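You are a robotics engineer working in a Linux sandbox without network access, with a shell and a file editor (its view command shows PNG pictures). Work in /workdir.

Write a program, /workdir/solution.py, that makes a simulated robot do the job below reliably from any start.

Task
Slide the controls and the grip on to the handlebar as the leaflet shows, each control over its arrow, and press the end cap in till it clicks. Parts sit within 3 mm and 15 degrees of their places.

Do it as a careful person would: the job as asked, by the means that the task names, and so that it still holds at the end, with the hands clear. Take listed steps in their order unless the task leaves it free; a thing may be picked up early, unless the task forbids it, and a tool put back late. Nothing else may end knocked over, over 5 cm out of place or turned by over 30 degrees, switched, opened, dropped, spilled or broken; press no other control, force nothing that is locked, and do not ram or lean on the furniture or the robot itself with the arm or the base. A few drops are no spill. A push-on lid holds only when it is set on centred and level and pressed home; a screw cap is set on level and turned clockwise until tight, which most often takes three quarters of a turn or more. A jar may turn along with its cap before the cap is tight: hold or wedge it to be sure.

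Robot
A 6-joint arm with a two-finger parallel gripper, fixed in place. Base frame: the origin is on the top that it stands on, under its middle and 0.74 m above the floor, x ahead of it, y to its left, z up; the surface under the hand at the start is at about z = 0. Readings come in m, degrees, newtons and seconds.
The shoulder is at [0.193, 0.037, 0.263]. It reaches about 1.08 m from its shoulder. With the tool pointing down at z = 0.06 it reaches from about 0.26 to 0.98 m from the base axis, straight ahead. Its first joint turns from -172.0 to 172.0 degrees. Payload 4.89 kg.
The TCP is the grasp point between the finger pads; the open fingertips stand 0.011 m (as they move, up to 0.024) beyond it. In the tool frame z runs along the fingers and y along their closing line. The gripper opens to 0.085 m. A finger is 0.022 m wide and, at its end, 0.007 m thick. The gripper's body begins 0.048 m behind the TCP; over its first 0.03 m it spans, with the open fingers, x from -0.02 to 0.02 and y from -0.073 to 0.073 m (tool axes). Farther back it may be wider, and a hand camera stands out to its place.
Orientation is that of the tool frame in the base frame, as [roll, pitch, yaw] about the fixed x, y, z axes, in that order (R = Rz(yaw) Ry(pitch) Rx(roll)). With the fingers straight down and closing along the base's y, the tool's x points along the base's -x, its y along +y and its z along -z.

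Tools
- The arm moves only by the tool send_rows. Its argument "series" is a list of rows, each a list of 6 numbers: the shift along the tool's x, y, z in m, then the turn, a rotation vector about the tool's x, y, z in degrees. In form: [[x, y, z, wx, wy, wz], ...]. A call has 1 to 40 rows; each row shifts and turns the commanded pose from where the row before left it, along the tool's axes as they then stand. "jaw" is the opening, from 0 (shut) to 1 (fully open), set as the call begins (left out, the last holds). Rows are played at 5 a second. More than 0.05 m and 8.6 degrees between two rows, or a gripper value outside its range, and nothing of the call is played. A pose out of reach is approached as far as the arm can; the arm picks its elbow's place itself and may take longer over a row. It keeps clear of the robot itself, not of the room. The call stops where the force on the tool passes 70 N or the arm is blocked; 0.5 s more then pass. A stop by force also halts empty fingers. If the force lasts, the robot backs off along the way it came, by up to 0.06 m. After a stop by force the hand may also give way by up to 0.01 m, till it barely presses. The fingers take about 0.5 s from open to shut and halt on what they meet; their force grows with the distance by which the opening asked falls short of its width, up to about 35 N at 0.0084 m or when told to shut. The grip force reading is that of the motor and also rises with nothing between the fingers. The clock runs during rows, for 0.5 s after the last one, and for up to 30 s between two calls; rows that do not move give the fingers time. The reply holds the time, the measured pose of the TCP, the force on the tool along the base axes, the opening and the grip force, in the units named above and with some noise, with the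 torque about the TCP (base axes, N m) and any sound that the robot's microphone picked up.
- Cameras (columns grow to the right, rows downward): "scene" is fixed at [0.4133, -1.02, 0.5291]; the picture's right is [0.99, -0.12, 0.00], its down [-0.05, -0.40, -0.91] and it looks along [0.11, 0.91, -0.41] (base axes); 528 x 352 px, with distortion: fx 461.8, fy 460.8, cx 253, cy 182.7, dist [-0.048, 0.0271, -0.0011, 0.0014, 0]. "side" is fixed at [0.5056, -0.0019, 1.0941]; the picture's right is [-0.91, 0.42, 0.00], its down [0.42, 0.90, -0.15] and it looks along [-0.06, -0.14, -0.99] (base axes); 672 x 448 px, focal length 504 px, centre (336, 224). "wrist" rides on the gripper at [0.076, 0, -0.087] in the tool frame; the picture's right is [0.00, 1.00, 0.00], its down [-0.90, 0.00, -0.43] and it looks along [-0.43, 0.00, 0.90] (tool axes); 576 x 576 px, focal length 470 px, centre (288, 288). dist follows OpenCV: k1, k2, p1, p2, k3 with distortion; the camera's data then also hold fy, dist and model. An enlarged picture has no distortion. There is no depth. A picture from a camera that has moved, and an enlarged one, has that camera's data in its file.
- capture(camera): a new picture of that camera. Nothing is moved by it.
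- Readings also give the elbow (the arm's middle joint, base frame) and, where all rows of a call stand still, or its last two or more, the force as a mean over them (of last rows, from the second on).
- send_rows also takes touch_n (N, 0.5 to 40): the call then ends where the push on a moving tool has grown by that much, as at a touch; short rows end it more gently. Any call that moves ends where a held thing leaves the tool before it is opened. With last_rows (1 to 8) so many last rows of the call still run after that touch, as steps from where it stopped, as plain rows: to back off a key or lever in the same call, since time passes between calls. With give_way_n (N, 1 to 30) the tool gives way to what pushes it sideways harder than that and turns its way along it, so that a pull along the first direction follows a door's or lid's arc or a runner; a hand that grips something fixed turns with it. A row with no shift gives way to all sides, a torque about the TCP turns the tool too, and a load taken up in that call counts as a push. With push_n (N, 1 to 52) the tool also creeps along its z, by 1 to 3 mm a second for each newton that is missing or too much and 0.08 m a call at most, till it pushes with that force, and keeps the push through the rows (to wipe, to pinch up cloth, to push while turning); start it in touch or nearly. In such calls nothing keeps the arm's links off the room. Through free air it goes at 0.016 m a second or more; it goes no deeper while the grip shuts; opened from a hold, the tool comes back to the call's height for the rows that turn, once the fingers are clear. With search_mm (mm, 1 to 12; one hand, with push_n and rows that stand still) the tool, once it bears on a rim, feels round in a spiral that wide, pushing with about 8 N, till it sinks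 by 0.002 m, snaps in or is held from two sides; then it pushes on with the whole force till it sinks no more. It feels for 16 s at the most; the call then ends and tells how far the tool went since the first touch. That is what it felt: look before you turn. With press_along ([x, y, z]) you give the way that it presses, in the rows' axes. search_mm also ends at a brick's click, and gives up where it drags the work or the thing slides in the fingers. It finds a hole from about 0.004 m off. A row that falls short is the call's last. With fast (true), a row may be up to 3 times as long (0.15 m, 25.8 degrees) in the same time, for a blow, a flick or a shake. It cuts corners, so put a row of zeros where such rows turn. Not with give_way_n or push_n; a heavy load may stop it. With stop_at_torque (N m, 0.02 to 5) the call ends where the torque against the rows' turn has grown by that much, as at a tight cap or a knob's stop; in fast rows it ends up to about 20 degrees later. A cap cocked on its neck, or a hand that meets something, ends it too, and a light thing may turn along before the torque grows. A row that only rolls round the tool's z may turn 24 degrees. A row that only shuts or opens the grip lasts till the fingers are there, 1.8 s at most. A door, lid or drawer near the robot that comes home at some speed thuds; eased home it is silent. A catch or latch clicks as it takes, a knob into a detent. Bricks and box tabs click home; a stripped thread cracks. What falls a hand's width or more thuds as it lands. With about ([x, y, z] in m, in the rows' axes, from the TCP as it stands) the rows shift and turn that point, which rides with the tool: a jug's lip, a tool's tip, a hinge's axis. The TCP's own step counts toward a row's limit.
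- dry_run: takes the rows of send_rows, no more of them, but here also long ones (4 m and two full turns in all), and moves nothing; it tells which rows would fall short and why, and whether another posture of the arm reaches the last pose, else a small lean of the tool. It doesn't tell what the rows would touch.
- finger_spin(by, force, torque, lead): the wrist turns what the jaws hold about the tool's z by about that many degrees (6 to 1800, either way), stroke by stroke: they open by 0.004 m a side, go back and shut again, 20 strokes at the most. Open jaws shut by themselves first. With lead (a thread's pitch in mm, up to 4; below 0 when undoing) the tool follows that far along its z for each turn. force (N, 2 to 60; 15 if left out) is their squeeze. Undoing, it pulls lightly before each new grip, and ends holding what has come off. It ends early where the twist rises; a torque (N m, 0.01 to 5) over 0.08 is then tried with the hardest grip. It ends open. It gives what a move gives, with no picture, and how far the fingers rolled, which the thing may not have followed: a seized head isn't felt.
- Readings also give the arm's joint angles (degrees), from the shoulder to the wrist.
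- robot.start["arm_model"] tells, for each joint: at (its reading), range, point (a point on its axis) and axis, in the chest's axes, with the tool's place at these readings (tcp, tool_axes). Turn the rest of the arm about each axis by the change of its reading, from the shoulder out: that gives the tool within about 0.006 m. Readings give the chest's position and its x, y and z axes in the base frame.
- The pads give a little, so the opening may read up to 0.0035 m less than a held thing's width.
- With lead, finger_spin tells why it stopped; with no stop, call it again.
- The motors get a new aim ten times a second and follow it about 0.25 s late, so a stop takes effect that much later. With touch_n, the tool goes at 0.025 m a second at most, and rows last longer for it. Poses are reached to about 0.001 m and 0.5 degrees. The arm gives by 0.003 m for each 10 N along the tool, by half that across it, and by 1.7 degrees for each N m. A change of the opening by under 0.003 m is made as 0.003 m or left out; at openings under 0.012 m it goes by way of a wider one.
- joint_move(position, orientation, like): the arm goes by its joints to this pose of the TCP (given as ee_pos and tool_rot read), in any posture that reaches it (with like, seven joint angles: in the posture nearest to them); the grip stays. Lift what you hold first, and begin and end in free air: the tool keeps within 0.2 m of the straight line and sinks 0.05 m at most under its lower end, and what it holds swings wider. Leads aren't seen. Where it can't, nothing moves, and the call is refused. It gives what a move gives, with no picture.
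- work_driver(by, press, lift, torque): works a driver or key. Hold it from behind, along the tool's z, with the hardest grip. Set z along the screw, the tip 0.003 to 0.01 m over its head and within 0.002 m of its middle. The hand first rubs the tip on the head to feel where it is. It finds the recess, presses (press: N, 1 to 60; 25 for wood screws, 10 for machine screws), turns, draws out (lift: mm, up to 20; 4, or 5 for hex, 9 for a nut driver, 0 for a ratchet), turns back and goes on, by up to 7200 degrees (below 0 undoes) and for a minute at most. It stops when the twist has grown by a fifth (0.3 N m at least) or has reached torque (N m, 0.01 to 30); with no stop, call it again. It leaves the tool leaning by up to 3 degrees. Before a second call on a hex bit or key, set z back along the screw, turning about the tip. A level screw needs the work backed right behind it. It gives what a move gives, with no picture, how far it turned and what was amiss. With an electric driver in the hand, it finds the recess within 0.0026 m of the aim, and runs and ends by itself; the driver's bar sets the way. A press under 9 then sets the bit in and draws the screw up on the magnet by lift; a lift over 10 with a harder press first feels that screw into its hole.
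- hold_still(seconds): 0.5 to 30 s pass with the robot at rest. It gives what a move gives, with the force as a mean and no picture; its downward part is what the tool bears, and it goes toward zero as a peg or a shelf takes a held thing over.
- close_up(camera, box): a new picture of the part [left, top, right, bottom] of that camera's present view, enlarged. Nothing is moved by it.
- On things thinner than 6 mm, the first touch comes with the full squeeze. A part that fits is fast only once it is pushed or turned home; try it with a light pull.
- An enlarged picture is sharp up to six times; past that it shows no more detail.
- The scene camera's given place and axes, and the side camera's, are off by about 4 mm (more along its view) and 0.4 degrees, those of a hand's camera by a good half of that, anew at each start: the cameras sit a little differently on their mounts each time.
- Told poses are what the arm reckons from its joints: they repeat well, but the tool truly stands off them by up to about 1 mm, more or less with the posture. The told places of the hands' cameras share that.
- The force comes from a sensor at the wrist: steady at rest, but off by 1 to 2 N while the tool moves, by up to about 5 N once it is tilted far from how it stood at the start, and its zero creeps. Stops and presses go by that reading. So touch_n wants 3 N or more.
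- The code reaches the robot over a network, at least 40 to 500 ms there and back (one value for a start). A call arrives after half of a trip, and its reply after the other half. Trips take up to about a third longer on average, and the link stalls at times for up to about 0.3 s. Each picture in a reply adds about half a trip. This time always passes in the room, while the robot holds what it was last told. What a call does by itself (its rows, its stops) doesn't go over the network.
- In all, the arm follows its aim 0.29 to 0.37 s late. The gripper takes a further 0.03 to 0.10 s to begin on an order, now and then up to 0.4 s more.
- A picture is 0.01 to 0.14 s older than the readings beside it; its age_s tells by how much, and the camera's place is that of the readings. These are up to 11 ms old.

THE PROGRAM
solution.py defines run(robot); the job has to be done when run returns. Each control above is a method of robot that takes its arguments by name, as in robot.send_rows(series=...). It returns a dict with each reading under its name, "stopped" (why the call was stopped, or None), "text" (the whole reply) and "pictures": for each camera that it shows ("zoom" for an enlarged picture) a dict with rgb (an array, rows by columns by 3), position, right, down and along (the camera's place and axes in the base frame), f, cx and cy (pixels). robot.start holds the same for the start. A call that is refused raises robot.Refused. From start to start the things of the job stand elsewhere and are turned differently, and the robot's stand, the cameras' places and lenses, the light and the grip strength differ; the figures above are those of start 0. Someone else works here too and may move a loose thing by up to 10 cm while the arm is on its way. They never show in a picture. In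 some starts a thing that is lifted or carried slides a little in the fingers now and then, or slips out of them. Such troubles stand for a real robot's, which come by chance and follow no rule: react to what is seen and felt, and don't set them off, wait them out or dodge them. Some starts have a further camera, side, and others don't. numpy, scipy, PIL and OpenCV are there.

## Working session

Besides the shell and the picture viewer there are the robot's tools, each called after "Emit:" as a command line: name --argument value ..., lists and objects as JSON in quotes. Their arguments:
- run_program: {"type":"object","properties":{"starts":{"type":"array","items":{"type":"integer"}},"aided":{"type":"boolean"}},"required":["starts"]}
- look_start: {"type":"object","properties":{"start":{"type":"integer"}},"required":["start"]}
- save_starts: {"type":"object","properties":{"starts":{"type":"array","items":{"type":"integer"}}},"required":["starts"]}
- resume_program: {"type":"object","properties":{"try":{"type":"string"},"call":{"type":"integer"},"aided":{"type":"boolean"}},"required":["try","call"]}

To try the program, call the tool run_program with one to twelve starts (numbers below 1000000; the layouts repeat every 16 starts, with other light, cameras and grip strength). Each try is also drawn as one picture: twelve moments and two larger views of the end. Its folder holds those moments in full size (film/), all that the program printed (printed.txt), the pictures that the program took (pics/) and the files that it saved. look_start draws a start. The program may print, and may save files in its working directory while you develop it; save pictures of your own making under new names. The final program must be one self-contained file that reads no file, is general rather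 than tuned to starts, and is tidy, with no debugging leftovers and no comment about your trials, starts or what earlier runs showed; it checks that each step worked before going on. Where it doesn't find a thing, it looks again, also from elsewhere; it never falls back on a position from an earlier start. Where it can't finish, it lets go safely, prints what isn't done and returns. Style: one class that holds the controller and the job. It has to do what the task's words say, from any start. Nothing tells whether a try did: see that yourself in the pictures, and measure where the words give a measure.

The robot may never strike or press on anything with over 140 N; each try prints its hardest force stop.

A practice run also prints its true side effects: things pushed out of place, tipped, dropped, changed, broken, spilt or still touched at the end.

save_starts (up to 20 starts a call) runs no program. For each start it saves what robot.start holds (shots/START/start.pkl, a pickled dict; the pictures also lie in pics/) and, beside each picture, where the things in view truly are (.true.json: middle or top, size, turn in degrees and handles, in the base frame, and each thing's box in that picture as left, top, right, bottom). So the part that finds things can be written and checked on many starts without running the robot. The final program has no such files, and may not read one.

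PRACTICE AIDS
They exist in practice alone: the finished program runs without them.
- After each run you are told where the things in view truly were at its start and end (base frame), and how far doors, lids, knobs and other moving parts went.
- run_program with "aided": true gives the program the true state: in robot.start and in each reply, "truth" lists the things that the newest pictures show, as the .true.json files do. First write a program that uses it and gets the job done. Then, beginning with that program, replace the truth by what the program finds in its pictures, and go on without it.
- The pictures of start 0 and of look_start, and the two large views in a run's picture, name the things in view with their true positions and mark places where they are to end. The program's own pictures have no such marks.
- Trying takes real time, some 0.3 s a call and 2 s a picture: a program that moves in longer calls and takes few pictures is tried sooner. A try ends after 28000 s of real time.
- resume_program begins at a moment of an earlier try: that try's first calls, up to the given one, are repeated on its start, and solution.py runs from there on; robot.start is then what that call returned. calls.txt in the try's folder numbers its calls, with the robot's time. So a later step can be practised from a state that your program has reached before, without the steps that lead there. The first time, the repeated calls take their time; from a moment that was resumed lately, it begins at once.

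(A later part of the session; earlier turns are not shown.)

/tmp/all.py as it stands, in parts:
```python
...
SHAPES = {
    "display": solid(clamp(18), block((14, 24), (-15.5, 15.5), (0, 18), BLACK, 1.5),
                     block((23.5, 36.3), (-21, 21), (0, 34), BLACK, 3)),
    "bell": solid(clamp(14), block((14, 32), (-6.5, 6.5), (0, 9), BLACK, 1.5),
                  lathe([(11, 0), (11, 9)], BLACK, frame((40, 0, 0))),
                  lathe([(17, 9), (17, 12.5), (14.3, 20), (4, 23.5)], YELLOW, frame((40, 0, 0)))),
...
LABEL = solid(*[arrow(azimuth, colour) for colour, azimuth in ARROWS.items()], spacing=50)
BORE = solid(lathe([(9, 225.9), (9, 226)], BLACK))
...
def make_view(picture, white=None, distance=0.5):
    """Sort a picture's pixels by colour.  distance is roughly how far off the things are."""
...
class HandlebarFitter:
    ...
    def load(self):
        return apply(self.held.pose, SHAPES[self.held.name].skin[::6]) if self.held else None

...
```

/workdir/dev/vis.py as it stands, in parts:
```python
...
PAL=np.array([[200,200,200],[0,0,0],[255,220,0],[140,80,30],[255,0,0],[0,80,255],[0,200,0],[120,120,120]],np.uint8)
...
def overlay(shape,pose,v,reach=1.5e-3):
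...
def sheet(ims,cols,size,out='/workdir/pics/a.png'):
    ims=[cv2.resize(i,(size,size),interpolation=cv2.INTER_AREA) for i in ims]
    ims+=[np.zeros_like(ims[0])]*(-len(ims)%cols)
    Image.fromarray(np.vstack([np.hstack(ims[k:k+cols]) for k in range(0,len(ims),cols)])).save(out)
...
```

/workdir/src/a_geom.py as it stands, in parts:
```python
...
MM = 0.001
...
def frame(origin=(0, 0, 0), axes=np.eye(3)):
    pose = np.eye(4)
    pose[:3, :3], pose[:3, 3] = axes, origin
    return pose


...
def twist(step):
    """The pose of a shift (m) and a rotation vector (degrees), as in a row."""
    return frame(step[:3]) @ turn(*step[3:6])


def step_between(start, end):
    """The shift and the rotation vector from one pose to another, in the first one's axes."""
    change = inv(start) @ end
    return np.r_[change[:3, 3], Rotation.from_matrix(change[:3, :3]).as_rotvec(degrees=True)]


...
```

View /workdir/runs/009_start0/film.png

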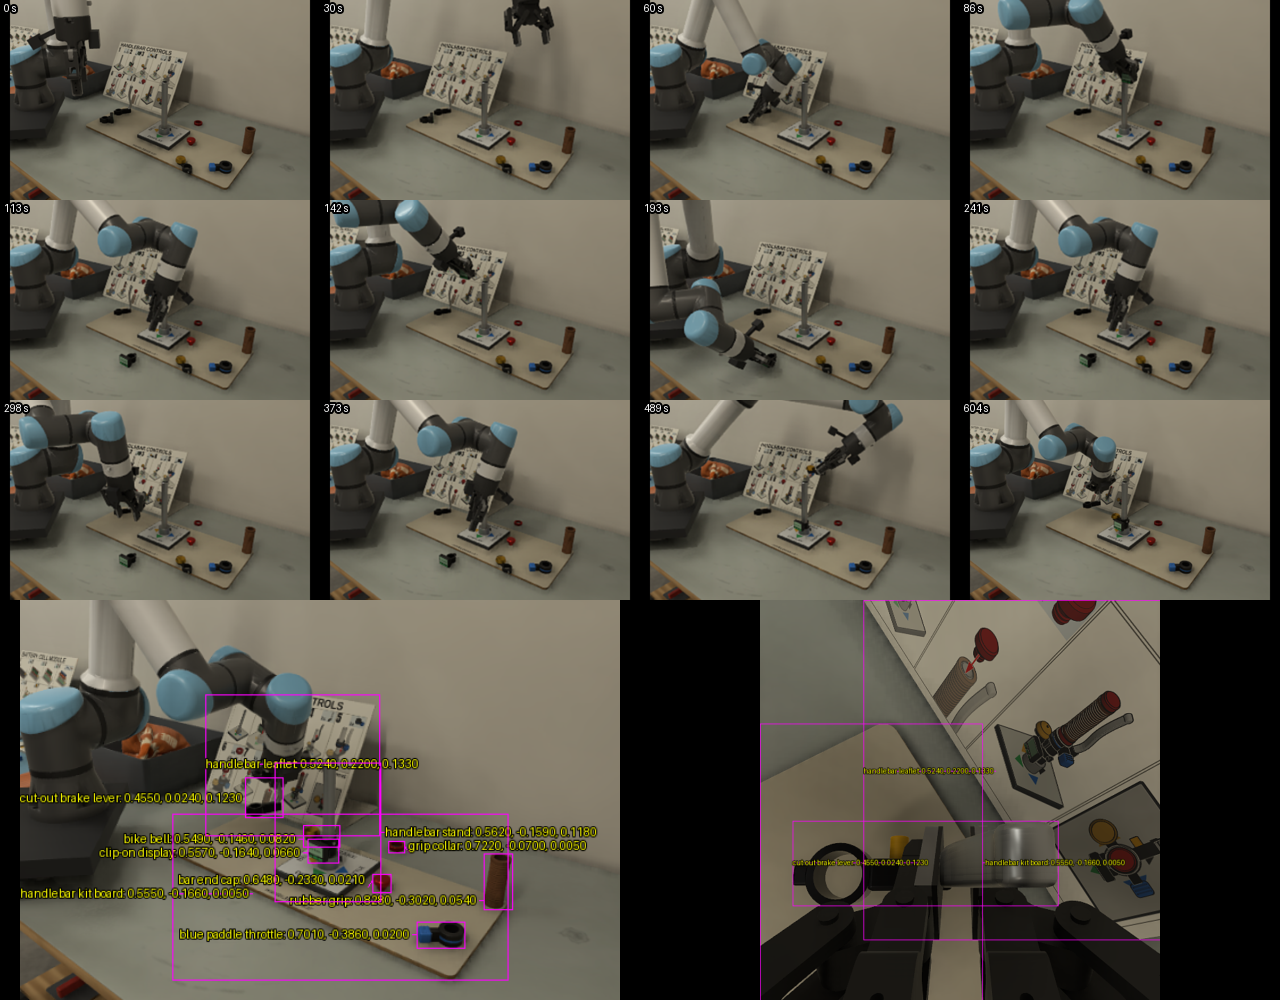

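```bash
cd /workdir; cut -c1-170 runs/009_start0/printed.txt | sed -n '331,470p' | grep -v " n1  p" | sed 's/ M\[[^]]*\]//; s/STOP stopped in/STOP/' | cut -c1-150| head -90
```

```text
  BAR moved [0.04, 0.08] share 1.0
  MOUNT cost 1.0 drop 0 lean 45 az -91 q [-58.0, 29.0, 130.0, 147.0, 46.0, 72.0]
    #304 t398 n3  p[533.4, -189.5, 273.6] F[-0.4, -1.2, -1.3] w41.9   
    #305 t399 n2  p[532.2, -188.3, 256.5] F[-0.2, -1.1, -1.2] w41.9   
    #309 t404 n14 {'touch_n': 4.0} p[533.7, -188.3, 248.5] F[-0.1, -1.0, -2.0] w41.9 STOP row 6: the force on the tool changed by as much a
  THREAD True [0.1, 1.0, 221.2] yaw -89.8 up [-0.2, -0.1] tilt 0.2
    #310 t405 n9 {'touch_n': 10.0} p[533.8, -187.6, 238.9] F[3.5, -1.8, -3.3] w41.9 STOP row 4: the force on the tool changed by as much as
    #311 t407 n4 {'jaw': 0.59} p[533.8, -187.6, 238.9] F[-0.4, -1.1, -1.0] w50.8  HEARD thud 
    #312 t409 n5  p[502.3, -218.5, 282.2] F[0.4, -1.1, -1.8] w50.8   
    #313 t415 n24  p[475.4, -246.5, 183.6] F[-0.1, -0.8, -0.7] w50.8   
SEAT display share 0.95 [-0.2, 0.1, -1.3] yaw -5.0 up [0.0, 0.3] tilt 0.3 TRUE [561.7, -159.2] z[48.0, 84.0] yaw -140.0 tilt 2 stand {'centre': [0.562
    #315 t418 n11  p[592.5, -353.7, 185.3] F[-1.8, 0.4, -0.5] w50.8   
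    #317 t421 n9  p[554.8, -423.3, 144.0] F[0.2, -0.4, -1.4] w50.8   
    #319 t424 n13  p[527.0, -319.4, 144.3] F[-0.8, -0.7, -0.5] w50.8   
LOCATE bell merit 0.81 share 0.77 [597.9, -374.5, 8.9] yaw 106.3 up [-0.9, 0.2] tilt 0.9 TRUE [599.3, -373.2] z[9.0, 35.0] yaw 107.0 tilt 0 (0.2s)
PLAN bell cost -4.7 lean 52 az 142 w 30.6 open 47 q [-61.0, 54.0, 78.0, 94.0, 52.0, 37.0] direct (6.2s)
    #321 t432 n4 {'jaw': 0.55} p[527.0, -319.4, 144.2] F[-0.6, -0.7, -0.4] w46.9   
    #322 t436 n15  p[575.6, -428.0, 70.6] F[-0.2, -0.6, -1.2] w46.9   
    #324 t437 n2  p[586.3, -404.7, 53.5] F[0.2, -0.8, -1.4] w46.9   
    #325 t439 n7 {'touch_n': 6.0} p[594.2, -383.1, 33.8] F[-0.2, -0.7, -0.7] w46.9   
    #330 t444 n4 {'jaw': 0.0} p[594.2, -382.5, 33.9] F[-0.3, -1.1, -0.9] w30.7   
    #331 t446 n6  p[594.1, -382.4, 71.8] F[-0.4, -0.8, -1.4] w0.0 STOP row 5: the held thing left the tool; the commanded pose is now the 
  HOLD bell change [0.0, -0.0, 0.0, -0.0, -0.0, 0.0] shares [] in tool [-13.2, 0.5, 23.7] axis -0.1 [598.5, -373.0, 46.8] yaw 106.8 up [-0.7, 0.0] til
bell: it isn't in the fingers as it should be
    #332 t450 n19  p[421.7, -32.8, 392.2] F[-0.9, 0.8, -0.8] w0.0   
  spot time 0.0 pic 333
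    #334 t454 n12  p[668.6, -342.9, 390.9] F[-1.7, 0.7, -0.5] w0.0   
  SPOT bell [599.8, -375.6, 9.0] yaw 105.0 up [0.0, 0.0] tilt 0.0 TRUE [599.0, -374.5] z[9.0, 35.0] yaw 103.0 tilt 0
  spot time 0.1 pic 335
    #336 t456 n7  p[597.3, -357.3, 185.4] F[-1.2, 0.7, -0.2] w0.0   
    #338 t458 n6  p[527.5, -396.3, 144.0] F[0.0, -0.6, -1.0] w0.0   
    #340 t462 n13  p[632.6, -422.7, 143.2] F[-0.5, 0.5, -0.9] w0.0   
LOCATE bell merit 0.80 share 0.78 [597.5, -375.9, 8.7] yaw 102.6 up [-0.6, 0.2] tilt 0.6 TRUE [599.0, -374.5] z[9.0, 35.0] yaw 103.0 tilt 0 (0.2s)
PLAN bell cost -4.0 lean 52 az -142 w 30.6 open 47 q [-45.0, 75.0, 32.0, 55.0, 95.0, -3.0] direct (5.8s)
    #342 t470 n4 {'jaw': 0.55} p[632.4, -422.9, 143.1] F[-0.4, 0.6, -0.6] w46.9   
    #343 t475 n23  p[606.4, -382.5, 94.2] F[-1.2, 1.5, -0.7] w46.9   
    #345 t476 n2  p[605.2, -382.4, 64.0] F[-1.3, 1.6, -0.8] w46.9   
    #346 t478 n6 {'touch_n': 6.0} p[604.7, -381.4, 33.9] F[-0.9, 1.3, -0.8] w46.9   
    #351 t483 n4 {'jaw': 0.0} p[605.0, -382.0, 34.0] F[-0.6, 1.9, -0.8] w30.7   
    #352 t485 n6  p[605.1, -380.9, 83.4] F[-1.4, 1.8, -1.5] w30.7   
  HOLD bell change [0.3, 1.6, -0.1, 1.0, -0.6, 1.4] shares [0.85] in tool [-12.5, -0.6, 25.3] axis 0.4 [595.0, -373.7, 58.0] yaw 103.8 up [-0.1, 1.4] 
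    #354 t489 n14  p[628.2, -141.0, 271.8] F[-2.1, 1.8, -0.1] w30.7   
  HOLD bell change [-0.2, -0.3, 0.7, -0.7, 0.8, 0.2] shares [0.78, 0.79, 0.78, 0.79, 0.8] in tool [-12.2, -0.5, 24.6] axis 0.3 [616.7, -139.6, 246.9] 
  BAR moved [-1.9, 0.34] share 1.0
  MOUNT cost 4.6 drop 10 lean 53 az 36 q [-26.0, 50.0, 74.0, 72.0, 103.0, -11.0]
    #357 t491 n3  p[572.2, -161.2, 270.5] F[-1.5, 2.0, -0.9] w30.7   
    #358 t492 n2  p[571.3, -160.8, 253.5] F[-2.1, 2.3, -0.2] w30.7   
    #362 t498 n14 {'touch_n': 4.0} p[571.8, -161.4, 227.3] F[-2.0, 2.1, -0.7] w30.7   
  THREAD True [0.4, -0.3, 202.7] yaw -179.8 up [0.1, 0.0] tilt 0.1
    #363 t500 n9 {'touch_n': 10.0} p[572.1, -161.1, 187.6] F[-2.2, 1.0, -0.3] w30.7   
    #364 t503 n9 {'touch_n': 10.0} p[572.2, -161.0, 147.6] F[-1.6, -1.5, 0.5] w30.7   
    #365 t505 n9 {'touch_n': 10.0} p[571.7, -161.0, 107.9] F[0.2, -1.7, 0.7] w30.7   
    #366 t506 n2 {'touch_n': 10.0} p[571.7, -160.7, 102.0] F[0.6, -1.8, 0.5] w30.7   
    #367 t508 n4 {'jaw': 0.46} p[571.8, -160.7, 101.8] F[-1.6, 1.7, -0.3] w39.6   
    #368 t510 n5  p[618.2, -167.3, 137.9] F[-2.2, 2.3, -0.7] w39.6   
    #369 t516 n25  p[466.3, -65.8, 197.7] F[-1.4, -1.0, 0.4] w39.6   
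SEAT bell share 1.00 [-0.1, -0.4, 3.6] yaw 1.5 up [-0.0, 0.0] tilt 0.0 TRUE [561.5, -158.9] z[66.0, 97.0] yaw 134.0 tilt 3 stand {'centre': [0.562, -0
    #371 t520 n11  p[409.7, 56.3, 183.2] F[-0.7, -0.2, -0.7] w39.6   
    #373 t523 n9  p[429.1, 131.9, 142.1] F[-2.3, 0.2, 0.3] w39.6   
    #375 t530 n30  p[410.1, -18.1, 141.9] F[-0.4, 0.2, -0.5] w39.6   
LOCATE lever merit 0.80 share 0.64 [392.1, 51.4, 8.4] yaw 12.3 up [1.1, -2.2] tilt 2.4 TRUE [391.0, 54.9] z[9.0, 138.0] yaw 12.0 tilt 0 (0.5s)
PLAN lever cost -18.7 lean 43 az -96 w 9.0 open 25 q [-34.0, 19.0, 136.0, 124.0, 58.0, 31.0] direct (4.3s)
    #377 t536 n4 {'jaw': 0.29} p[410.1, -18.0, 141.9] F[-0.3, 0.4, -0.6] w24.8   
    #378 t543 n28  p[448.5, 14.4, 126.0] F[-0.3, 0.0, -0.8] w24.8   
    #380 t544 n2  p[446.7, 35.0, 103.5] F[-0.3, -0.4, -0.6] w24.8   
    #381 t546 n6 {'touch_n': 6.0} p[445.0, 56.1, 81.6] F[-0.4, 0.2, -0.6] w24.8   
    #386 t551 n4 {'jaw': 0.0} p[444.9, 55.9, 81.5] F[0.1, -0.1, -0.6] w10.6   
    #387 t553 n6  p[445.4, 55.7, 131.2] F[0.2, -0.1, -2.4] w10.6   
  HOLD lever change [-0.6, 2.8, 1.6, 2.3, 1.8, 0.3] shares [0.88] in tool [-36.3, -61.5, 54.0] axis 8.1 [391.7, 54.4, 59.5] yaw 12.4 up [-0.7, 0.1] ti
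lever: it sits too awkwardly in the fingers
    #389 t554 n3  p[485.5, 19.1, 131.6] F[-0.5, 0.3, -2.0] w10.6   
    #390 t556 n4  p[484.8, 19.1, 89.4] F[0.0, 0.5, -1.2] w10.6   
    #391 t558 n5 {'touch_n': 3.0} p[485.0, 18.9, 81.8] F[-0.4, 1.1, -0.1] w10.6 STOP row 5: the force on the tool changed by as much as was 
    #392 t559 n4 {'jaw': 0.22} p[485.0, 18.9, 81.8] F[-0.2, 0.7, -0.8] w19.5   
    #393 t561 n6  p[487.4, -21.9, 126.0] F[0.0, 0.8, -1.5] w19.5   
    #394 t565 n13  p[450.7, 21.7, 183.2] F[-0.5, 0.6, -0.5] w19.5   
    #396 t567 n6  p[407.3, 88.5, 150.3] F[-1.3, -0.3, 0.3] w19.5   
    #398 t571 n15  p[518.2, 41.1, 149.4] F[-1.7, 1.2, -0.7] w19.5   
LOCATE lever merit 0.63 share 0.11 [435.1, 7.1, 16.4] yaw 15.9 up [5.2, -70.2] tilt 70.9 TRUE [432.0, 18.9] z[9.0, 138.0] yaw 12.0 tilt 0 (0.2s)
lever: its outline doesn't fit
    #400 t574 n12  p[401.7, -110.6, 383.4] F[-0.4, -0.6, -0.8] w19.5   
  SPOT lever [432.6, 14.8, 9.0] yaw 15.0 up [0.0, 0.0] tilt 0.0 TRUE [432.0, 18.9] z[9.0, 138.0] yaw 12.0 tilt 0
  spot time 0.2 pic 401
    #402 t577 n8  p[448.4, 19.2, 183.7] F[-0.6, 0.0, -0.5] w19.5   
    #404 t580 n9  p[410.5, 88.2, 141.7] F[-1.5, -0.4, 0.1] w19.5   
    #406 t584 n16  p[529.4, 68.4, 189.5] F[-1.3, 0.8, 0.1] w19.5   
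LOCATE lever merit 0.71 share 0.54 [432.7, 14.4, 9.0] yaw 12.1 up [1.2, -5.4] tilt 5.5 TRUE [432.0, 18.9] z[9.0, 138.0] yaw 12.0 tilt 0 (0.5s)
PLAN lever cost -18.7 lean 40 az -96 w 9.0 open 25 q [-34.0, 22.0, 129.0, 124.0, 59.0, 33.0] direct (2.9s)
    #408 t589 n4 {'jaw': 0.29} p[529.4, 68.4, 189.6] F[-1.2, 1.0, -0.1] w25.7   
    #409 t594 n19  p[487.5, -16.5, 128.7] F[-0.5, -0.2, -0.8] w25.7   
```

```bash
cd /workdir; ls runs/009_start0 runs/009_start0/pics | head -30; cat dev/util.py; sed -n 44,50p runs/009_start0/calls.txt | cut -c1-400
```

```text
runs/009_start0:
calls.txt
film
film.png
log.pkl
pics
printed.txt
solution.py

runs/009_start0/pics:
000_scene.json
000_scene.png
000_side.json
000_side.png
000_wrist.json
000_wrist.png
002_wrist.json
002_wrist.png
005_zoom.json
005_zoom.png
007_zoom.json
007_zoom.png
010_zoom.json
010_zoom.png
014_zoom.json
014_zoom.png
016_wrist.json
016_wrist.png
019_wrist.json
019_wrist.png
import json, numpy as np, cv2
from PIL import Image
def load(f):
    p=json.load(open(f.replace('.png','.json')))
    for k in ('position','right','down','along'): p[k]=np.array(p[k])
    p['rgb']=np.array(Image.open(f).convert('RGB')); return p
def proj(p,P):
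    d=np.asarray(P)-p['position']; z=d@p['along']
    return np.stack([p['cx']+p['f']*(d@p['right'])/z,p['cy']+p['f']*(d@p['down'])/z],-1)
def rect(p,o,ex,ey,half,res=0.000125,gamma=0.6):
    n=int(2*half/res); g=(np.arange(n)-n/2)*res
    P=np.array(o)+g[None,:,None]*np.array(ex)-g[:,None,None]*np.array(ey)
    uv=proj(p,P).astype(np.float32)-0.5
    im=cv2.remap(p['rgb'],uv[...,0],uv[...,1],cv2.INTER_LINEAR)
    im=(255*(im/255.)**gamma).astype(np.uint8).copy()
    for k in range(-20,21):
        c=int(n/2+k*0.01/res)
        if 0<=c<n:
            col=(255,255,0) if k else (255,0,0)
            im[c,::3]=col; im[::3,c]=col
    return im
44 73.4 s send_rows
45 74.3 s send_rows
46 75.1 s send_rows
47 76.0 s send_rows
48 77.3 s send_rows
49 78.1 s send_rows
50 79.4 s send_rows
```

```bash
cd /workdir; cat > dev/xbase.py <<'E'

def _r(x,n=1): return np.round(np.asarray(x,float),n).tolist()
class X:
    def __init__(s,robot): s.r=robot; s.read(robot.start); s.cmd=s.tool.copy()
    def read(s,o):
        s.o=o; s.tool=frame(o["ee_pos"], Rotation.from_euler("xyz", o["tool_rot"], degrees=True).as_matrix())
    def rows(s,rows,tag='',full=False,**k):
        o=s.r.send_rows(series=[[float(v) for v in r] for r in rows],**k); s.read(o)
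        for r in rows: s.cmd=s.cmd@twist(np.array(r,float))
        e=(s.tool-s.cmd)[:3,3]*1000; a=s.tool[:3,:3]@step_between(s.cmd,s.tool)[3:]
        print(tag,f"t{o['time']:.1f}",{a_:(_r(b,2) if not isinstance(b,bool) else b) for a_,b in k.items()} or '','p',_r(s.tool[:3,3]*1000),'err',_r(e),_r(a),'F',o['contact_force'],'M',o['moment'],f"w{o['opening']*1000:.1f}",(o['stopped'] or '')[:70],o.get('heard') or '')
        if full: print('     ',' | '.join(l for l in o['text'].split('\n') if l.split(':')[0] not in o and not l.startswith(('chest','joints','hardest','truth')))[:600])
        if o['stopped']: s.cmd=s.tool.copy()
        return o
    def by(s,d,n=1,**k):
        v=s.cmd[:3,:3].T@np.array(d)*MM/n
        return s.rows([[*v,0,0,0]]*n,**k)
    def truth(s,*names):
        o=s.r.capture(camera='scene')
        for t in o['truth']:
            if any(n in t['name'] for n in names): print('   T',t['name'],t['centre'],t['foot_top_z'],t['yaw'],t['tilt'])
E
cat > dev/x.sh <<'E'
#!/bin/bash
cd /workdir; cat src/a_geom.py src/c_arm.py dev/xbase.py $1 > solution.py
E
chmod +x dev/x.sh
cat > dev/x1.py <<'E'
def run(robot):
    x=X(robot); x.by((0,0,10)); g=np.random.default_rng(0)
    for k in range(3): x.by((0,0,0),tag='still')
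    for k in range(6): x.by((0.3,0,0),tag='+x.3')
    for k in range(6): x.by((-0.3,0,0),tag='-x.3')
    for k in range(4): x.by((0,0,0.05),tag='z.05')
    for k in range(4): x.by((0,0,5*(-1)**k),tag='z5')
    for k in range(4): x.rows([[*(x.cmd[:3,:3].T@(0,0,0.005*(-1)**k)),0,0,0]]+[[0]*6]*6,tag='z5 still')
    for k in range(4): x.by((0,0,5*(-1)**k),n=10,tag='z5 slow')
E
dev/x.sh dev/x1.py
```

```text
(no output)
```

Emit:
resume_program --try "009_start0" --call 44 --aided true

```text
start 0: the program ran to its end; ended at 113 s after 32 calls; force stops 0; side effects: cockpit display is still touched; picture: runs/010_start0/film.png
truly, at the start (base frame, m): clip-on display middle [0.342, -0.015, 0.026], turned 90.0 degrees; bike bell middle [0.594, -0.356, 0.022], turned -163.0 degrees; cut-out brake lever middle [0.416, 0.06, 0.073], turned 102.0 degrees; blue paddle throttle middle [0.701, -0.386, 0.02], turned -98.0 degrees; grip collar middle [0.722, -0.07, 0.005], turned -52.0 degrees; rubber grip middle [0.828, -0.302, 0.054], turned -123.0 degrees; bar end cap middle [0.648, -0.233, 0.021], turned 125.0 degrees
truly, at the end (base frame, m): clip-on display middle [0.556, -0.166, 0.255], turned -46.0 degrees; bike bell middle [0.594, -0.356, 0.022], turned -163.0 degrees; cut-out brake lever middle [0.416, 0.06, 0.073], turned 102.0 degrees; blue paddle throttle middle [0.701, -0.386, 0.02], turned -98.0 degrees; grip collar middle [0.722, -0.07, 0.005], turned -52.0 degrees; rubber grip middle [0.828, -0.302, 0.054], turned -123.0 degrees; bar end cap middle [0.648, -0.233, 0.021], turned 125.0 degrees; handlebar stand middle [0.562, -0.159, 0.118], turned -45.0 degrees; handlebar kit board middle [0.555, -0.166, 0.005], turned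 -45.0 degrees; handlebar leaflet middle [0.524, 0.22, 0.133], turned -46.0 degrees
  p [537.1, -186.0, 266.9] err [0.0, 0.2, 0.4] [-0.0, 0.0, 0.0] F [-0.1, -0.9, -1.3] M [0.19, -0.09, 0.11] w41.9  
-x.3 t85.4  p [537.1, -186.0, 266.8] err [0.3, 0.2, 0.3] [-0.0, 0.0, 0.0] F [-0.2, -1.0, -1.4] M [0.21, -0.11, 0.12] w41.9  
-x.3 t86.2  p [537.1, -186.0, 266.9] err [0.6, 0.2, 0.4] [-0.0, 0.0, 0.0] F [-0.4, -0.9, -1.4] M [0.2, -0.13, 0.09] w41.9  
-x.3 t87.1  p [536.2, -185.9, 266.8] err [0.0, 0.3, 0.3] [-0.0, 0.0, 0.0] F [-0.2, -0.9, -1.3] M [0.2, -0.08, 0.1] w41.9  
z.05 t88.0  p [536.2, -185.9, 266.7] err [0.0, 0.3, 0.1] [-0.0, 0.0, 0.0] F [-0.3, -1.1, -1.3] M [0.22, -0.08, 0.1] w41.9  
z.05 t88.8  p [536.2, -185.9, 266.7] err [0.0, 0.3, 0.1] [-0.0, 0.0, 0.0] F [-0.1, -1.0, -1.3] M [0.21, -0.08, 0.1] w41.9  
z.05 t89.7  p [536.2, -185.9, 266.7] err [0.0, 0.3, 0.0] [-0.0, 0.0, 0.0] F [-0.3, -1.1, -1.3] M [0.22, -0.08, 0.1] w41.9  
z.05 t90.5  p [536.2, -185.9, 266.7] err [0.0, 0.3, 0.0] [-0.0, 0.0, 0.0] F [-0.2, -1.2, -1.3] M [0.23, -0.07, 0.1] w41.9  
z5 t91.4  p [536.2, -185.7, 271.8] err [0.0, 0.5, 0.1] [-0.0, 0.0, 0.0] F [-0.4, -1.4, -1.5] M [0.27, -0.12, 0.1] w41.9  
z5 t92.2  p [536.3, -186.0, 266.4] err [0.1, 0.2, -0.3] [-0.0, 0.0, 0.0] F [0.1, -1.1, -1.1] M [0.23, -0.04, 0.14] w41.9  
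z5 t93.1  p [536.1, -185.6, 271.9] err [-0.1, 0.6, 0.2] [-0.0, 0.0, 0.0] F [0.4, -1.2, -1.7] M [0.27, -0.07, 0.14] w41.9  
z5 t93.9  p [536.2, -185.7, 265.9] err [0.0, 0.5, -0.8] [-0.0, 0.0, 0.0] F [0.0, -1.1, -1.3] M [0.2, -0.09, 0.15] w41.9  
z5 still t96.0  p [536.4, -185.8, 271.4] err [0.2, 0.4, -0.3] [-0.0, 0.0, 0.0] F [0.0, -1.5, -1.7] M [0.3, -0.09, 0.14] w41.9  
z5 still t98.0  p [536.4, -185.6, 266.9] err [0.2, 0.6, 0.2] [-0.0, 0.0, 0.0] F [0.2, -1.1, -1.0] M [0.22, 0.0, 0.14] w41.9  
z5 still t100.1  p [536.6, -185.6, 271.7] err [0.4, 0.6, 0.0] [-0.0, 0.0, 0.0] F [0.1, -1.1, -1.4] M [0.23, -0.07, 0.11] w41.9  
z5 still t102.1  p [536.5, -185.7, 266.7] err [0.3, 0.5, 0.0] [-0.0, 0.0, 0.0] F [-0.8, -0.8, -0.6] M [0.17, -0.12, 0.08] w41.9  
z5 slow t104.8  p [536.3, -185.6, 271.2] err [0.1, 0.6, -0.5] [-0.0, 0.0, 0.0] F [-0.1, -1.1, -0.9] M [0.23, -0.06, 0.11] w41.9  
z5 slow t107.4  p [536.6, -185.5, 266.3] err [0.4, 0.7, -0.4] [-0.0, 0.0, 0.0] F [0.0, -1.0, -1.0] M [0.2, -0.05, 0.11] w41.9  
z5 slow t110.1  p [536.9, -185.3, 271.9] err [0.7, 0.9, 0.2] [-0.0, 0.0, 0.0] F [-0.2, -1.0, -1.0] M [0.17, -0.07, 0.08] w41.9  
z5 slow t112.7  p [536.8, -185.6, 267.2] err [0.6, 0.6, 0.5] [-0.0, 0.0, 0.0] F [0.0, -0.8, -0.9] M [0.2, -0.07, 0.11] w41.9
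```

```bash
cd /workdir; head -16 runs/010_start0/printed.txt | cut -c1-110
```

```text
 t74.3  p [536.2, -186.1, 266.3] err [0.0, 0.1, -0.2] [-0.1, -0.1, -0.1] F [0.1, -0.7, -1.4] M [0.18, -0.07, 0
still t75.1  p [536.1, -186.0, 266.1] err [-0.1, 0.2, -0.4] [-0.0, 0.0, 0.0] F [0.0, -0.9, -1.6] M [0.22, -0.0
still t76.0  p [536.1, -186.0, 266.1] err [-0.1, 0.2, -0.4] [-0.0, 0.0, 0.0] F [-0.1, -1.0, -1.5] M [0.24, -0.
still t76.8  p [536.1, -186.0, 266.1] err [-0.1, 0.2, -0.4] [-0.0, 0.0, 0.0] F [0.2, -0.8, -1.6] M [0.23, -0.0
+x.3 t77.7  p [536.1, -186.1, 266.1] err [-0.4, 0.1, -0.4] [-0.0, 0.0, 0.0] F [-0.3, -0.8, -1.6] M [0.22, -0.1
+x.3 t78.6  p [537.4, -186.1, 267.1] err [0.6, 0.1, 0.6] [-0.0, 0.0, 0.0] F [0.1, -0.7, -1.5] M [0.2, -0.09, 0
+x.3 t79.4  p [537.3, -186.1, 267.2] err [0.2, 0.1, 0.7] [-0.0, 0.0, 0.0] F [0.1, -0.8, -1.6] M [0.21, -0.1, 0
+x.3 t80.3  p [537.3, -186.1, 267.2] err [-0.1, 0.1, 0.7] [-0.0, 0.0, 0.0] F [0.2, -0.8, -1.6] M [0.2, -0.09, 
+x.3 t81.1  p [538.1, -186.1, 266.7] err [0.4, 0.1, 0.2] [-0.0, 0.0, 0.0] F [-0.5, -1.2, -1.5] M [0.23, -0.13,
+x.3 t82.0  p [538.1, -186.1, 266.7] err [0.1, 0.1, 0.2] [-0.0, 0.0, 0.0] F [-0.2, -1.1, -1.7] M [0.23, -0.11,
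-x.3 t82.8  p [538.1, -186.1, 266.7] err [0.4, 0.1, 0.2] [-0.0, 0.0, 0.0] F [-0.5, -0.8, -1.5] M [0.19, -0.14,
-x.3 t83.7  p [538.1, -186.1, 266.7] err [0.7, 0.1, 0.2] [-0.0, 0.0, 0.0] F [-0.4, -1.1, -1.7] M [0.23, -0.15,
-x.3 t84.5  p [537.1, -186.0, 266.9] err [0.0, 0.2, 0.4] [-0.0, 0.0, 0.0] F [-0.1, -0.9, -1.3] M [0.19, -0.09,
-x.3 t85.4  p [537.1, -186.0, 266.8] err [0.3, 0.2, 0.3] [-0.0, 0.0, 0.0] F [-0.2, -1.0, -1.4] M [0.21, -0.11,
-x.3 t86.2  p [537.1, -186.0, 266.9] err [0.6, 0.2, 0.4] [-0.0, 0.0, 0.0] F [-0.4, -0.9, -1.4] M [0.2, -0.13, 
-x.3 t87.1  p [536.2, -185.9, 266.8] err [0.0, 0.3, 0.3] [-0.0, 0.0, 0.0] F [-0.2, -0.9, -1.3] M [0.2, -0.08, 
```

```bash
cd /workdir; cat > dev/x2.py <<'E'
def run(robot):
    x=X(robot); home=x.tool.copy()
    def goto(d):
        x.cmd=x.tool.copy(); st=step_between(x.cmd,frame(np.array(d)*MM)@home); n=int(norm(st[:3])/0.005)+1
        P=[x.cmd@twist(st*k/n) for k in range(n+1)]; x.rows([step_between(a,b) for a,b in zip(P,P[1:])],tag='  goto')
    def up():
        x.cmd=x.tool.copy(); h=(home[2,3]-x.tool[2,3])/MM+2; x.by((0,0,h),n=6,tag='  up')
    down=lambda: (x.tool[:3,:3].T@(0,0,-1.)).tolist()
    for off in ((0,0),(2,0),(-1,-2)):
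        print('== give way',off); goto((*off,0)); x.by((0,0,-20),n=10,give_way_n=1.5,touch_n=12,full=True); up()
    for off in ((0,0),(2,0),(-1,-2)):
        print('== search',off); goto((*off,0)); x.rows([[0]*6]*5,push_n=6,search_mm=4,press_along=down(),full=True); x.truth('display','stand'); up()
E
dev/x.sh dev/x2.py
```

```text
(no output)
```

Emit:
resume_program --try "009_start0" --call 44 --aided true

```text
start 0: the program ran to its end; ended at 110 s after 21 calls; force stops 0; side effects: cockpit display is still touched; picture: runs/011_start0/film.png
truly, at the start (base frame, m): clip-on display middle [0.342, -0.015, 0.026], turned 90.0 degrees; bike bell middle [0.594, -0.356, 0.022], turned -163.0 degrees; cut-out brake lever middle [0.416, 0.06, 0.073], turned 102.0 degrees; blue paddle throttle middle [0.701, -0.386, 0.02], turned -98.0 degrees; grip collar middle [0.722, -0.07, 0.005], turned -52.0 degrees; rubber grip middle [0.828, -0.302, 0.054], turned -123.0 degrees; bar end cap middle [0.648, -0.233, 0.021], turned 125.0 degrees
truly, at the end (base frame, m): clip-on display middle [0.555, -0.166, 0.25], turned -44.0 degrees; bike bell middle [0.594, -0.356, 0.022], turned -163.0 degrees; cut-out brake lever middle [0.416, 0.06, 0.073], turned 102.0 degrees; blue paddle throttle middle [0.701, -0.386, 0.02], turned -98.0 degrees; grip collar middle [0.722, -0.07, 0.005], turned -52.0 degrees; rubber grip middle [0.828, -0.302, 0.054], turned -123.0 degrees; bar end cap middle [0.648, -0.233, 0.021], turned 125.0 degrees; handlebar stand middle [0.562, -0.159, 0.118], turned -45.0 degrees; handlebar kit board middle [0.555, -0.166, 0.005], turned -45.0 degrees; handlebar leaflet middle [0.524, 0.22, 0.133], turned -46.0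 degrees
83.8  p [535.7, -188.3, 256.1] err [0.5, -0.1, -0.4] [0.1, -0.1, -0.0] F [0.1, -1.6, -0.6] M [0.26, -0.03, 0.16] w41.9  
 t85.5 {'give_way_n': 1.5, 'touch_n': 12.0} p [535.3, -188.7, 252.4] err [0.1, -0.5, 15.9] [0.8, -0.6, 0.1] F [0.1, -0.6, -1.5] M [0.2, -0.08, 0.1] w41.9 stopped in row 6: the force on the tool changed by as much as was aske 
      
  up t87.4  p [535.3, -188.5, 258.3] err [0.0, 0.2, -0.2] [0.1, -0.1, 0.0] F [-0.1, -1.1, -1.3] M [0.22, -0.07, 0.11] w41.9  
== search (0, 0)
  goto t88.2  p [536.5, -186.5, 257.2] err [0.3, -0.3, 0.7] [0.0, 0.0, 0.1] F [0.2, -0.9, -1.1] M [0.19, -0.04, 0.12] w41.9  
 t92.4 {'push_n': 6.0, 'search_mm': 4.0, 'press_along': [-0.63, -0.02, 0.78]} p [537.1, -185.2, 242.1] err [0.9, 1.0, -14.4] [0.9, -1.4, 1.4] F [0.3, -1.4, -0.1] M [0.18, 0.01, 0.16] w41.9 stopped in row 5: it sank and bears again, or is held from two sides;  
      
   T clip-on display [0.556, -0.166, 0.233] [0.211, 0.255] -43.0 9
   T handlebar stand [0.562, -0.159, 0.118] [0.009, 0.226] -45.0 0
  up t94.4  p [537.1, -185.1, 258.5] err [0.0, 0.1, 0.0] [0.1, 0.1, 0.1] F [0.0, -1.1, -1.3] M [0.24, -0.09, 0.13] w41.9  
== search (2, 0)
  goto t95.2  p [538.0, -186.3, 256.4] err [-0.2, -0.1, -0.1] [0.0, -0.3, -0.2] F [0.0, -0.6, -1.2] M [0.17, -0.07, 0.1] w41.9  
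 t99.9 {'push_n': 6.0, 'search_mm': 4.0, 'press_along': [-0.63, -0.02, 0.78]} p [537.3, -186.4, 241.8] err [-0.9, -0.2, -14.7] [2.1, -1.8, 2.4] F [0.7, -0.8, 0.5] M [0.22, -0.07, 0.15] w41.9 stopped in row 5: it sank and bears again, or is held from two sides;  
      
   T clip-on display [0.556, -0.166, 0.234] [0.212, 0.256] -42.0 10
   T handlebar stand [0.562, -0.159, 0.118] [0.009, 0.226] -45.0 0
  up t101.8  p [537.5, -186.5, 258.7] err [0.2, -0.1, 0.2] [0.1, 0.1, 0.1] F [0.1, -1.1, -1.4] M [0.23, -0.07, 0.15] w41.9  
== search (-1, -2)
  goto t102.7  p [535.2, -187.6, 256.7] err [-0.0, 0.6, 0.2] [-0.0, 0.1, -0.0] F [0.1, -0.6, -0.8] M [0.14, -0.03, 0.09] w41.9  
 t108.2 {'push_n': 6.0, 'search_mm': 4.0, 'press_along': [-0.63, -0.02, 0.78]} p [536.7, -185.7, 242.2] err [1.5, 2.5, -14.3] [1.5, -1.8, 1.3] F [0.7, -0.9, 0.2] M [0.19, 0.0, 0.17] w41.9 stopped in row 5: it sank and bears again, or is held from two sides;  
      
   T clip-on display [0.555, -0.166, 0.234] [0.212, 0.256] -44.0 10
   T handlebar stand [0.562, -0.159, 0.118] [0.009, 0.226] -45.0 0
  up t110.1  p [536.8, -185.3, 258.0] err [0.1, 0.4, -0.5] [0.1, -0.1, 0.0] F [0.0, -1.2, -1.7] M [0.28, -0.09, 0.14] w41.9
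```

```bash
cd /workdir; cut -c1-420 $(ls -d runs/* | tail -1)/printed.txt
```

```text
== give way (0, 0)
  goto t74.3  p [536.2, -186.1, 256.6] err [-0.0, 0.1, 0.1] [-0.0, 0.0, 0.0] F [0.2, -0.9, -0.6] M [0.16, 0.0, 0.12] w41.9  
 t76.9 {'give_way_n': 1.5, 'touch_n': 12.0} p [537.0, -184.3, 238.5] err [0.8, 1.9, 2.0] [1.5, -1.3, 0.3] F [2.7, 0.1, 6.5] M [0.3, -0.15, 0.12] w41.9  
      
  up t78.8  p [537.0, -184.2, 255.7] err [0.0, 0.1, -2.8] [-0.1, 0.3, 0.0] F [-0.1, -1.6, -1.5] M [0.29, -0.12, 0.15] w41.9  
== give way (2, 0)
  goto t79.6  p [538.0, -186.8, 256.6] err [-0.2, -0.6, 0.1] [-0.0, -0.2, 0.4] F [-0.1, -0.7, -1.2] M [0.18, -0.06, 0.08] w41.9  
 t81.2 {'give_way_n': 1.5, 'touch_n': 12.0} p [538.2, -186.8, 253.2] err [0.0, -0.6, 16.7] [0.5, -0.6, 0.5] F [-0.5, -1.1, -0.3] M [0.21, -0.07, 0.11] w41.9 stopped in row 5: the force on the tool changed by as much as was aske 
      
  up t83.0  p [537.9, -186.8, 259.5] err [-0.3, 0.0, 1.0] [0.1, -0.1, -0.0] F [-0.3, -1.0, -1.7] M [0.25, -0.13, 0.1] w41.9  
== give way (-1, -2)
  goto t83.8  p [535.7, -188.3, 256.1] err [0.5, -0.1, -0.4] [0.1, -0.1, -0.0] F [0.1, -1.6, -0.6] M [0.26, -0.03, 0.16] w41.9  
 t85.5 {'give_way_n': 1.5, 'touch_n': 12.0} p [535.3, -188.7, 252.4] err [0.1, -0.5, 15.9] [0.8, -0.6, 0.1] F [0.1, -0.6, -1.5] M [0.2, -0.08, 0.1] w41.9 stopped in row 6: the force on the tool changed by as much as was aske 
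      
  up t87.4  p [535.3, -188.5, 258.3] err [0.0, 0.2, -0.2] [0.1, -0.1, 0.0] F [-0.1, -1.1, -1.3] M [0.22, -0.07, 0.11] w41.9  
== search (0, 0)
  goto t88.2  p [536.5, -186.5, 257.2] err [0.3, -0.3, 0.7] [0.0, 0.0, 0.1] F [0.2, -0.9, -1.1] M [0.19, -0.04, 0.12] w41.9  
 t92.4 {'push_n': 6.0, 'search_mm': 4.0, 'press_along': [-0.63, -0.02, 0.78]} p [537.1, -185.2, 242.1] err [0.9, 1.0, -14.4] [0.9, -1.4, 1.4] F [0.3, -1.4, -0.1] M [0.18, 0.01, 0.16] w41.9 stopped in row 5: it sank and bears again, or is held from two sides;  
      
   T clip-on display [0.556, -0.166, 0.233] [0.211, 0.255] -43.0 9
   T handlebar stand [0.562, -0.159, 0.118] [0.009, 0.226] -45.0 0
  up t94.4  p [537.1, -185.1, 258.5] err [0.0, 0.1, 0.0] [0.1, 0.1, 0.1] F [0.0, -1.1, -1.3] M [0.24, -0.09, 0.13] w41.9  
== search (2, 0)
  goto t95.2  p [538.0, -186.3, 256.4] err [-0.2, -0.1, -0.1] [0.0, -0.3, -0.2] F [0.0, -0.6, -1.2] M [0.17, -0.07, 0.1] w41.9  
 t99.9 {'push_n': 6.0, 'search_mm': 4.0, 'press_along': [-0.63, -0.02, 0.78]} p [537.3, -186.4, 241.8] err [-0.9, -0.2, -14.7] [2.1, -1.8, 2.4] F [0.7, -0.8, 0.5] M [0.22, -0.07, 0.15] w41.9 stopped in row 5: it sank and bears again, or is held from two sides;  
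      
   T clip-on display [0.556, -0.166, 0.234] [0.212, 0.256] -42.0 10
   T handlebar stand [0.562, -0.159, 0.118] [0.009, 0.226] -45.0 0
  up t101.8  p [537.5, -186.5, 258.7] err [0.2, -0.1, 0.2] [0.1, 0.1, 0.1] F [0.1, -1.1, -1.4] M [0.23, -0.07, 0.15] w41.9  
== search (-1, -2)
  goto t102.7  p [535.2, -187.6, 256.7] err [-0.0, 0.6, 0.2] [-0.0, 0.1, -0.0] F [0.1, -0.6, -0.8] M [0.14, -0.03, 0.09] w41.9  
 t108.2 {'push_n': 6.0, 'search_mm': 4.0, 'press_along': [-0.63, -0.02, 0.78]} p [536.7, -185.7, 242.2] err [1.5, 2.5, -14.3] [1.5, -1.8, 1.3] F [0.7, -0.9, 0.2] M [0.19, 0.0, 0.17] w41.9 stopped in row 5: it sank and bears again, or is held from two sides;  
      
   T clip-on display [0.555, -0.166, 0.234] [0.212, 0.256] -44.0 10
   T handlebar stand [0.562, -0.159, 0.118] [0.009, 0.226] -45.0 0
  up t110.1  p [536.8, -185.3, 258.0] err [0.1, 0.4, -0.5] [0.1, -0.1, 0.0] F [0.0, -1.2, -1.7] M [0.28, -0.09, 0.14] w41.9  
```

```bash
cd /workdir; cat >> dev/vis.py <<'E'
def run_dir(k):
    return k if '/' in str(k) else glob.glob(f'/workdir/runs/{int(k):03d}_*')[0]
def log_of(k):
    d=run_dir(k); L=pickle.load(open(d+'/log.pkl','rb'))
    files=sorted(f for f in glob.glob(d+'/pics/*.png') if not f.split('/')[-1].startswith('000_'))
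    return d,L,files
def view_of(files,a):
    best=None
    for f in files:
        if f not in _J: _J[f]=json.load(open(f[:-4]+'.json'))
        j=_J[f]; T=frame(j['position'],np.c_[j['right'],j['down'],j['along']])@a['fix']
        e=np.abs(T-a['tool']@a['lens']).max()+1e-7*abs(int(f.split('/')[-1][:3])-a['n'])
        if best is None or e<best[0]: best=(e,f)
    p=load(best[1]); v=make_view(p,a['white'],a['dist']); v.told=v.pose.copy(); v.pose=v.pose@a['fix']; v.tool=a['tool']; v.file=best[1]
    v.hidden=np.unpackbits(a['hidden'])[:v.labels.size].reshape(v.labels.shape); return v
_J={}
def shape_of(n): return {'stand':LABEL,'bore':BORE}.get(n) or SHAPES[n]
E
cat > dev/ov.py <<'E'
# usage: ov.py run [indices...]   lists or overlays log entries
exec(open('/workdir/dev/vis.py').read())
d,L,files=log_of(sys.argv[1])
if len(sys.argv)==2:
    print(' '.join(f"{i}:{e['kind']}/{e['name']}" for i,e in enumerate(L)))
else:
    ims=[]
    for i in sys.argv[2:]:
        e=L[int(i)]
        for a in e['views']:
            v=view_of(files,a); print(i,e['kind'],e['name'],v.file[-14:],v.raw.shape)
            ims.append(overlay(shape_of(e['name']),e['pose'],v) if e['pose'] is not None else PAL[v.labels])
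    c=min(len(ims),3 if len(ims)<10 else 4); sheet(ims,c,min(700,1700//c))
E
python3 dev/ov.py 9
```

```text
0:stand/stand 1:survey/ 2:survey/ 3:survey/ 4:survey/ 5:survey/ 6:locate/display 7:hold/display 8:near/display 9:hold/display 10:bar/bore 11:hold/display 12:bar/bore 13:hold/display 14:bar/bore 15:locate/display 16:hold/display 17:near/display 18:hold/display 19:bar/bore 20:hold/display 21:bar/bore 22:hold/display 23:bar/bore 24:locate/display 25:hold/display 26:near/display 27:hold/display 28:bar/bore 29:hold/display 30:bar/bore 31:hold/display 32:bar/bore 33:locate/display 34:hold/display 35:near/display 36:hold/display 37:bar/bore 38:hold/display 39:bar/bore 40:hold/display 41:bar/bore 42:locate/display 43:hold/display 44:near/display 45:hold/display 46:bar/bore 47:hold/display 48:bar/bore 49:hold/display 50:bar/bore 51:locate/display 52:hold/display 53:near/display 54:hold/display 55:bar/bore 56:hold/display 57:bar/bore 58:seat/display 59:locate/bell 60:near/bell 61:survey/ 62:survey/ 63:locate/bell 64:hold/bell 65:near/bell 66:hold/bell 67:bar/bore 68:seat/bell 69:locate/lever 70:hold/lever 71:near/lever 72:locate/lever 73:survey/ 74:locate/lever 75:hold/lever 76:near/lever
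```

```bash
cd /workdir; python3 dev/ov.py 9 15 18 19 66 69
```

```text
15 locate display s/090_zoom.png (576, 576, 3)
15 locate display s/092_zoom.png (576, 576, 3)
15 locate display s/095_zoom.png (576, 576, 3)
18 hold display s/111_zoom.png (576, 576, 3)
19 bar bore s/112_zoom.png (576, 576, 3)
66 hold bell s/398_zoom.png (576, 576, 3)
69 locate lever s/416_zoom.png (576, 576, 3)
69 locate lever s/418_zoom.png (576, 576, 3)
69 locate lever s/420_zoom.png (576, 576, 3)
```

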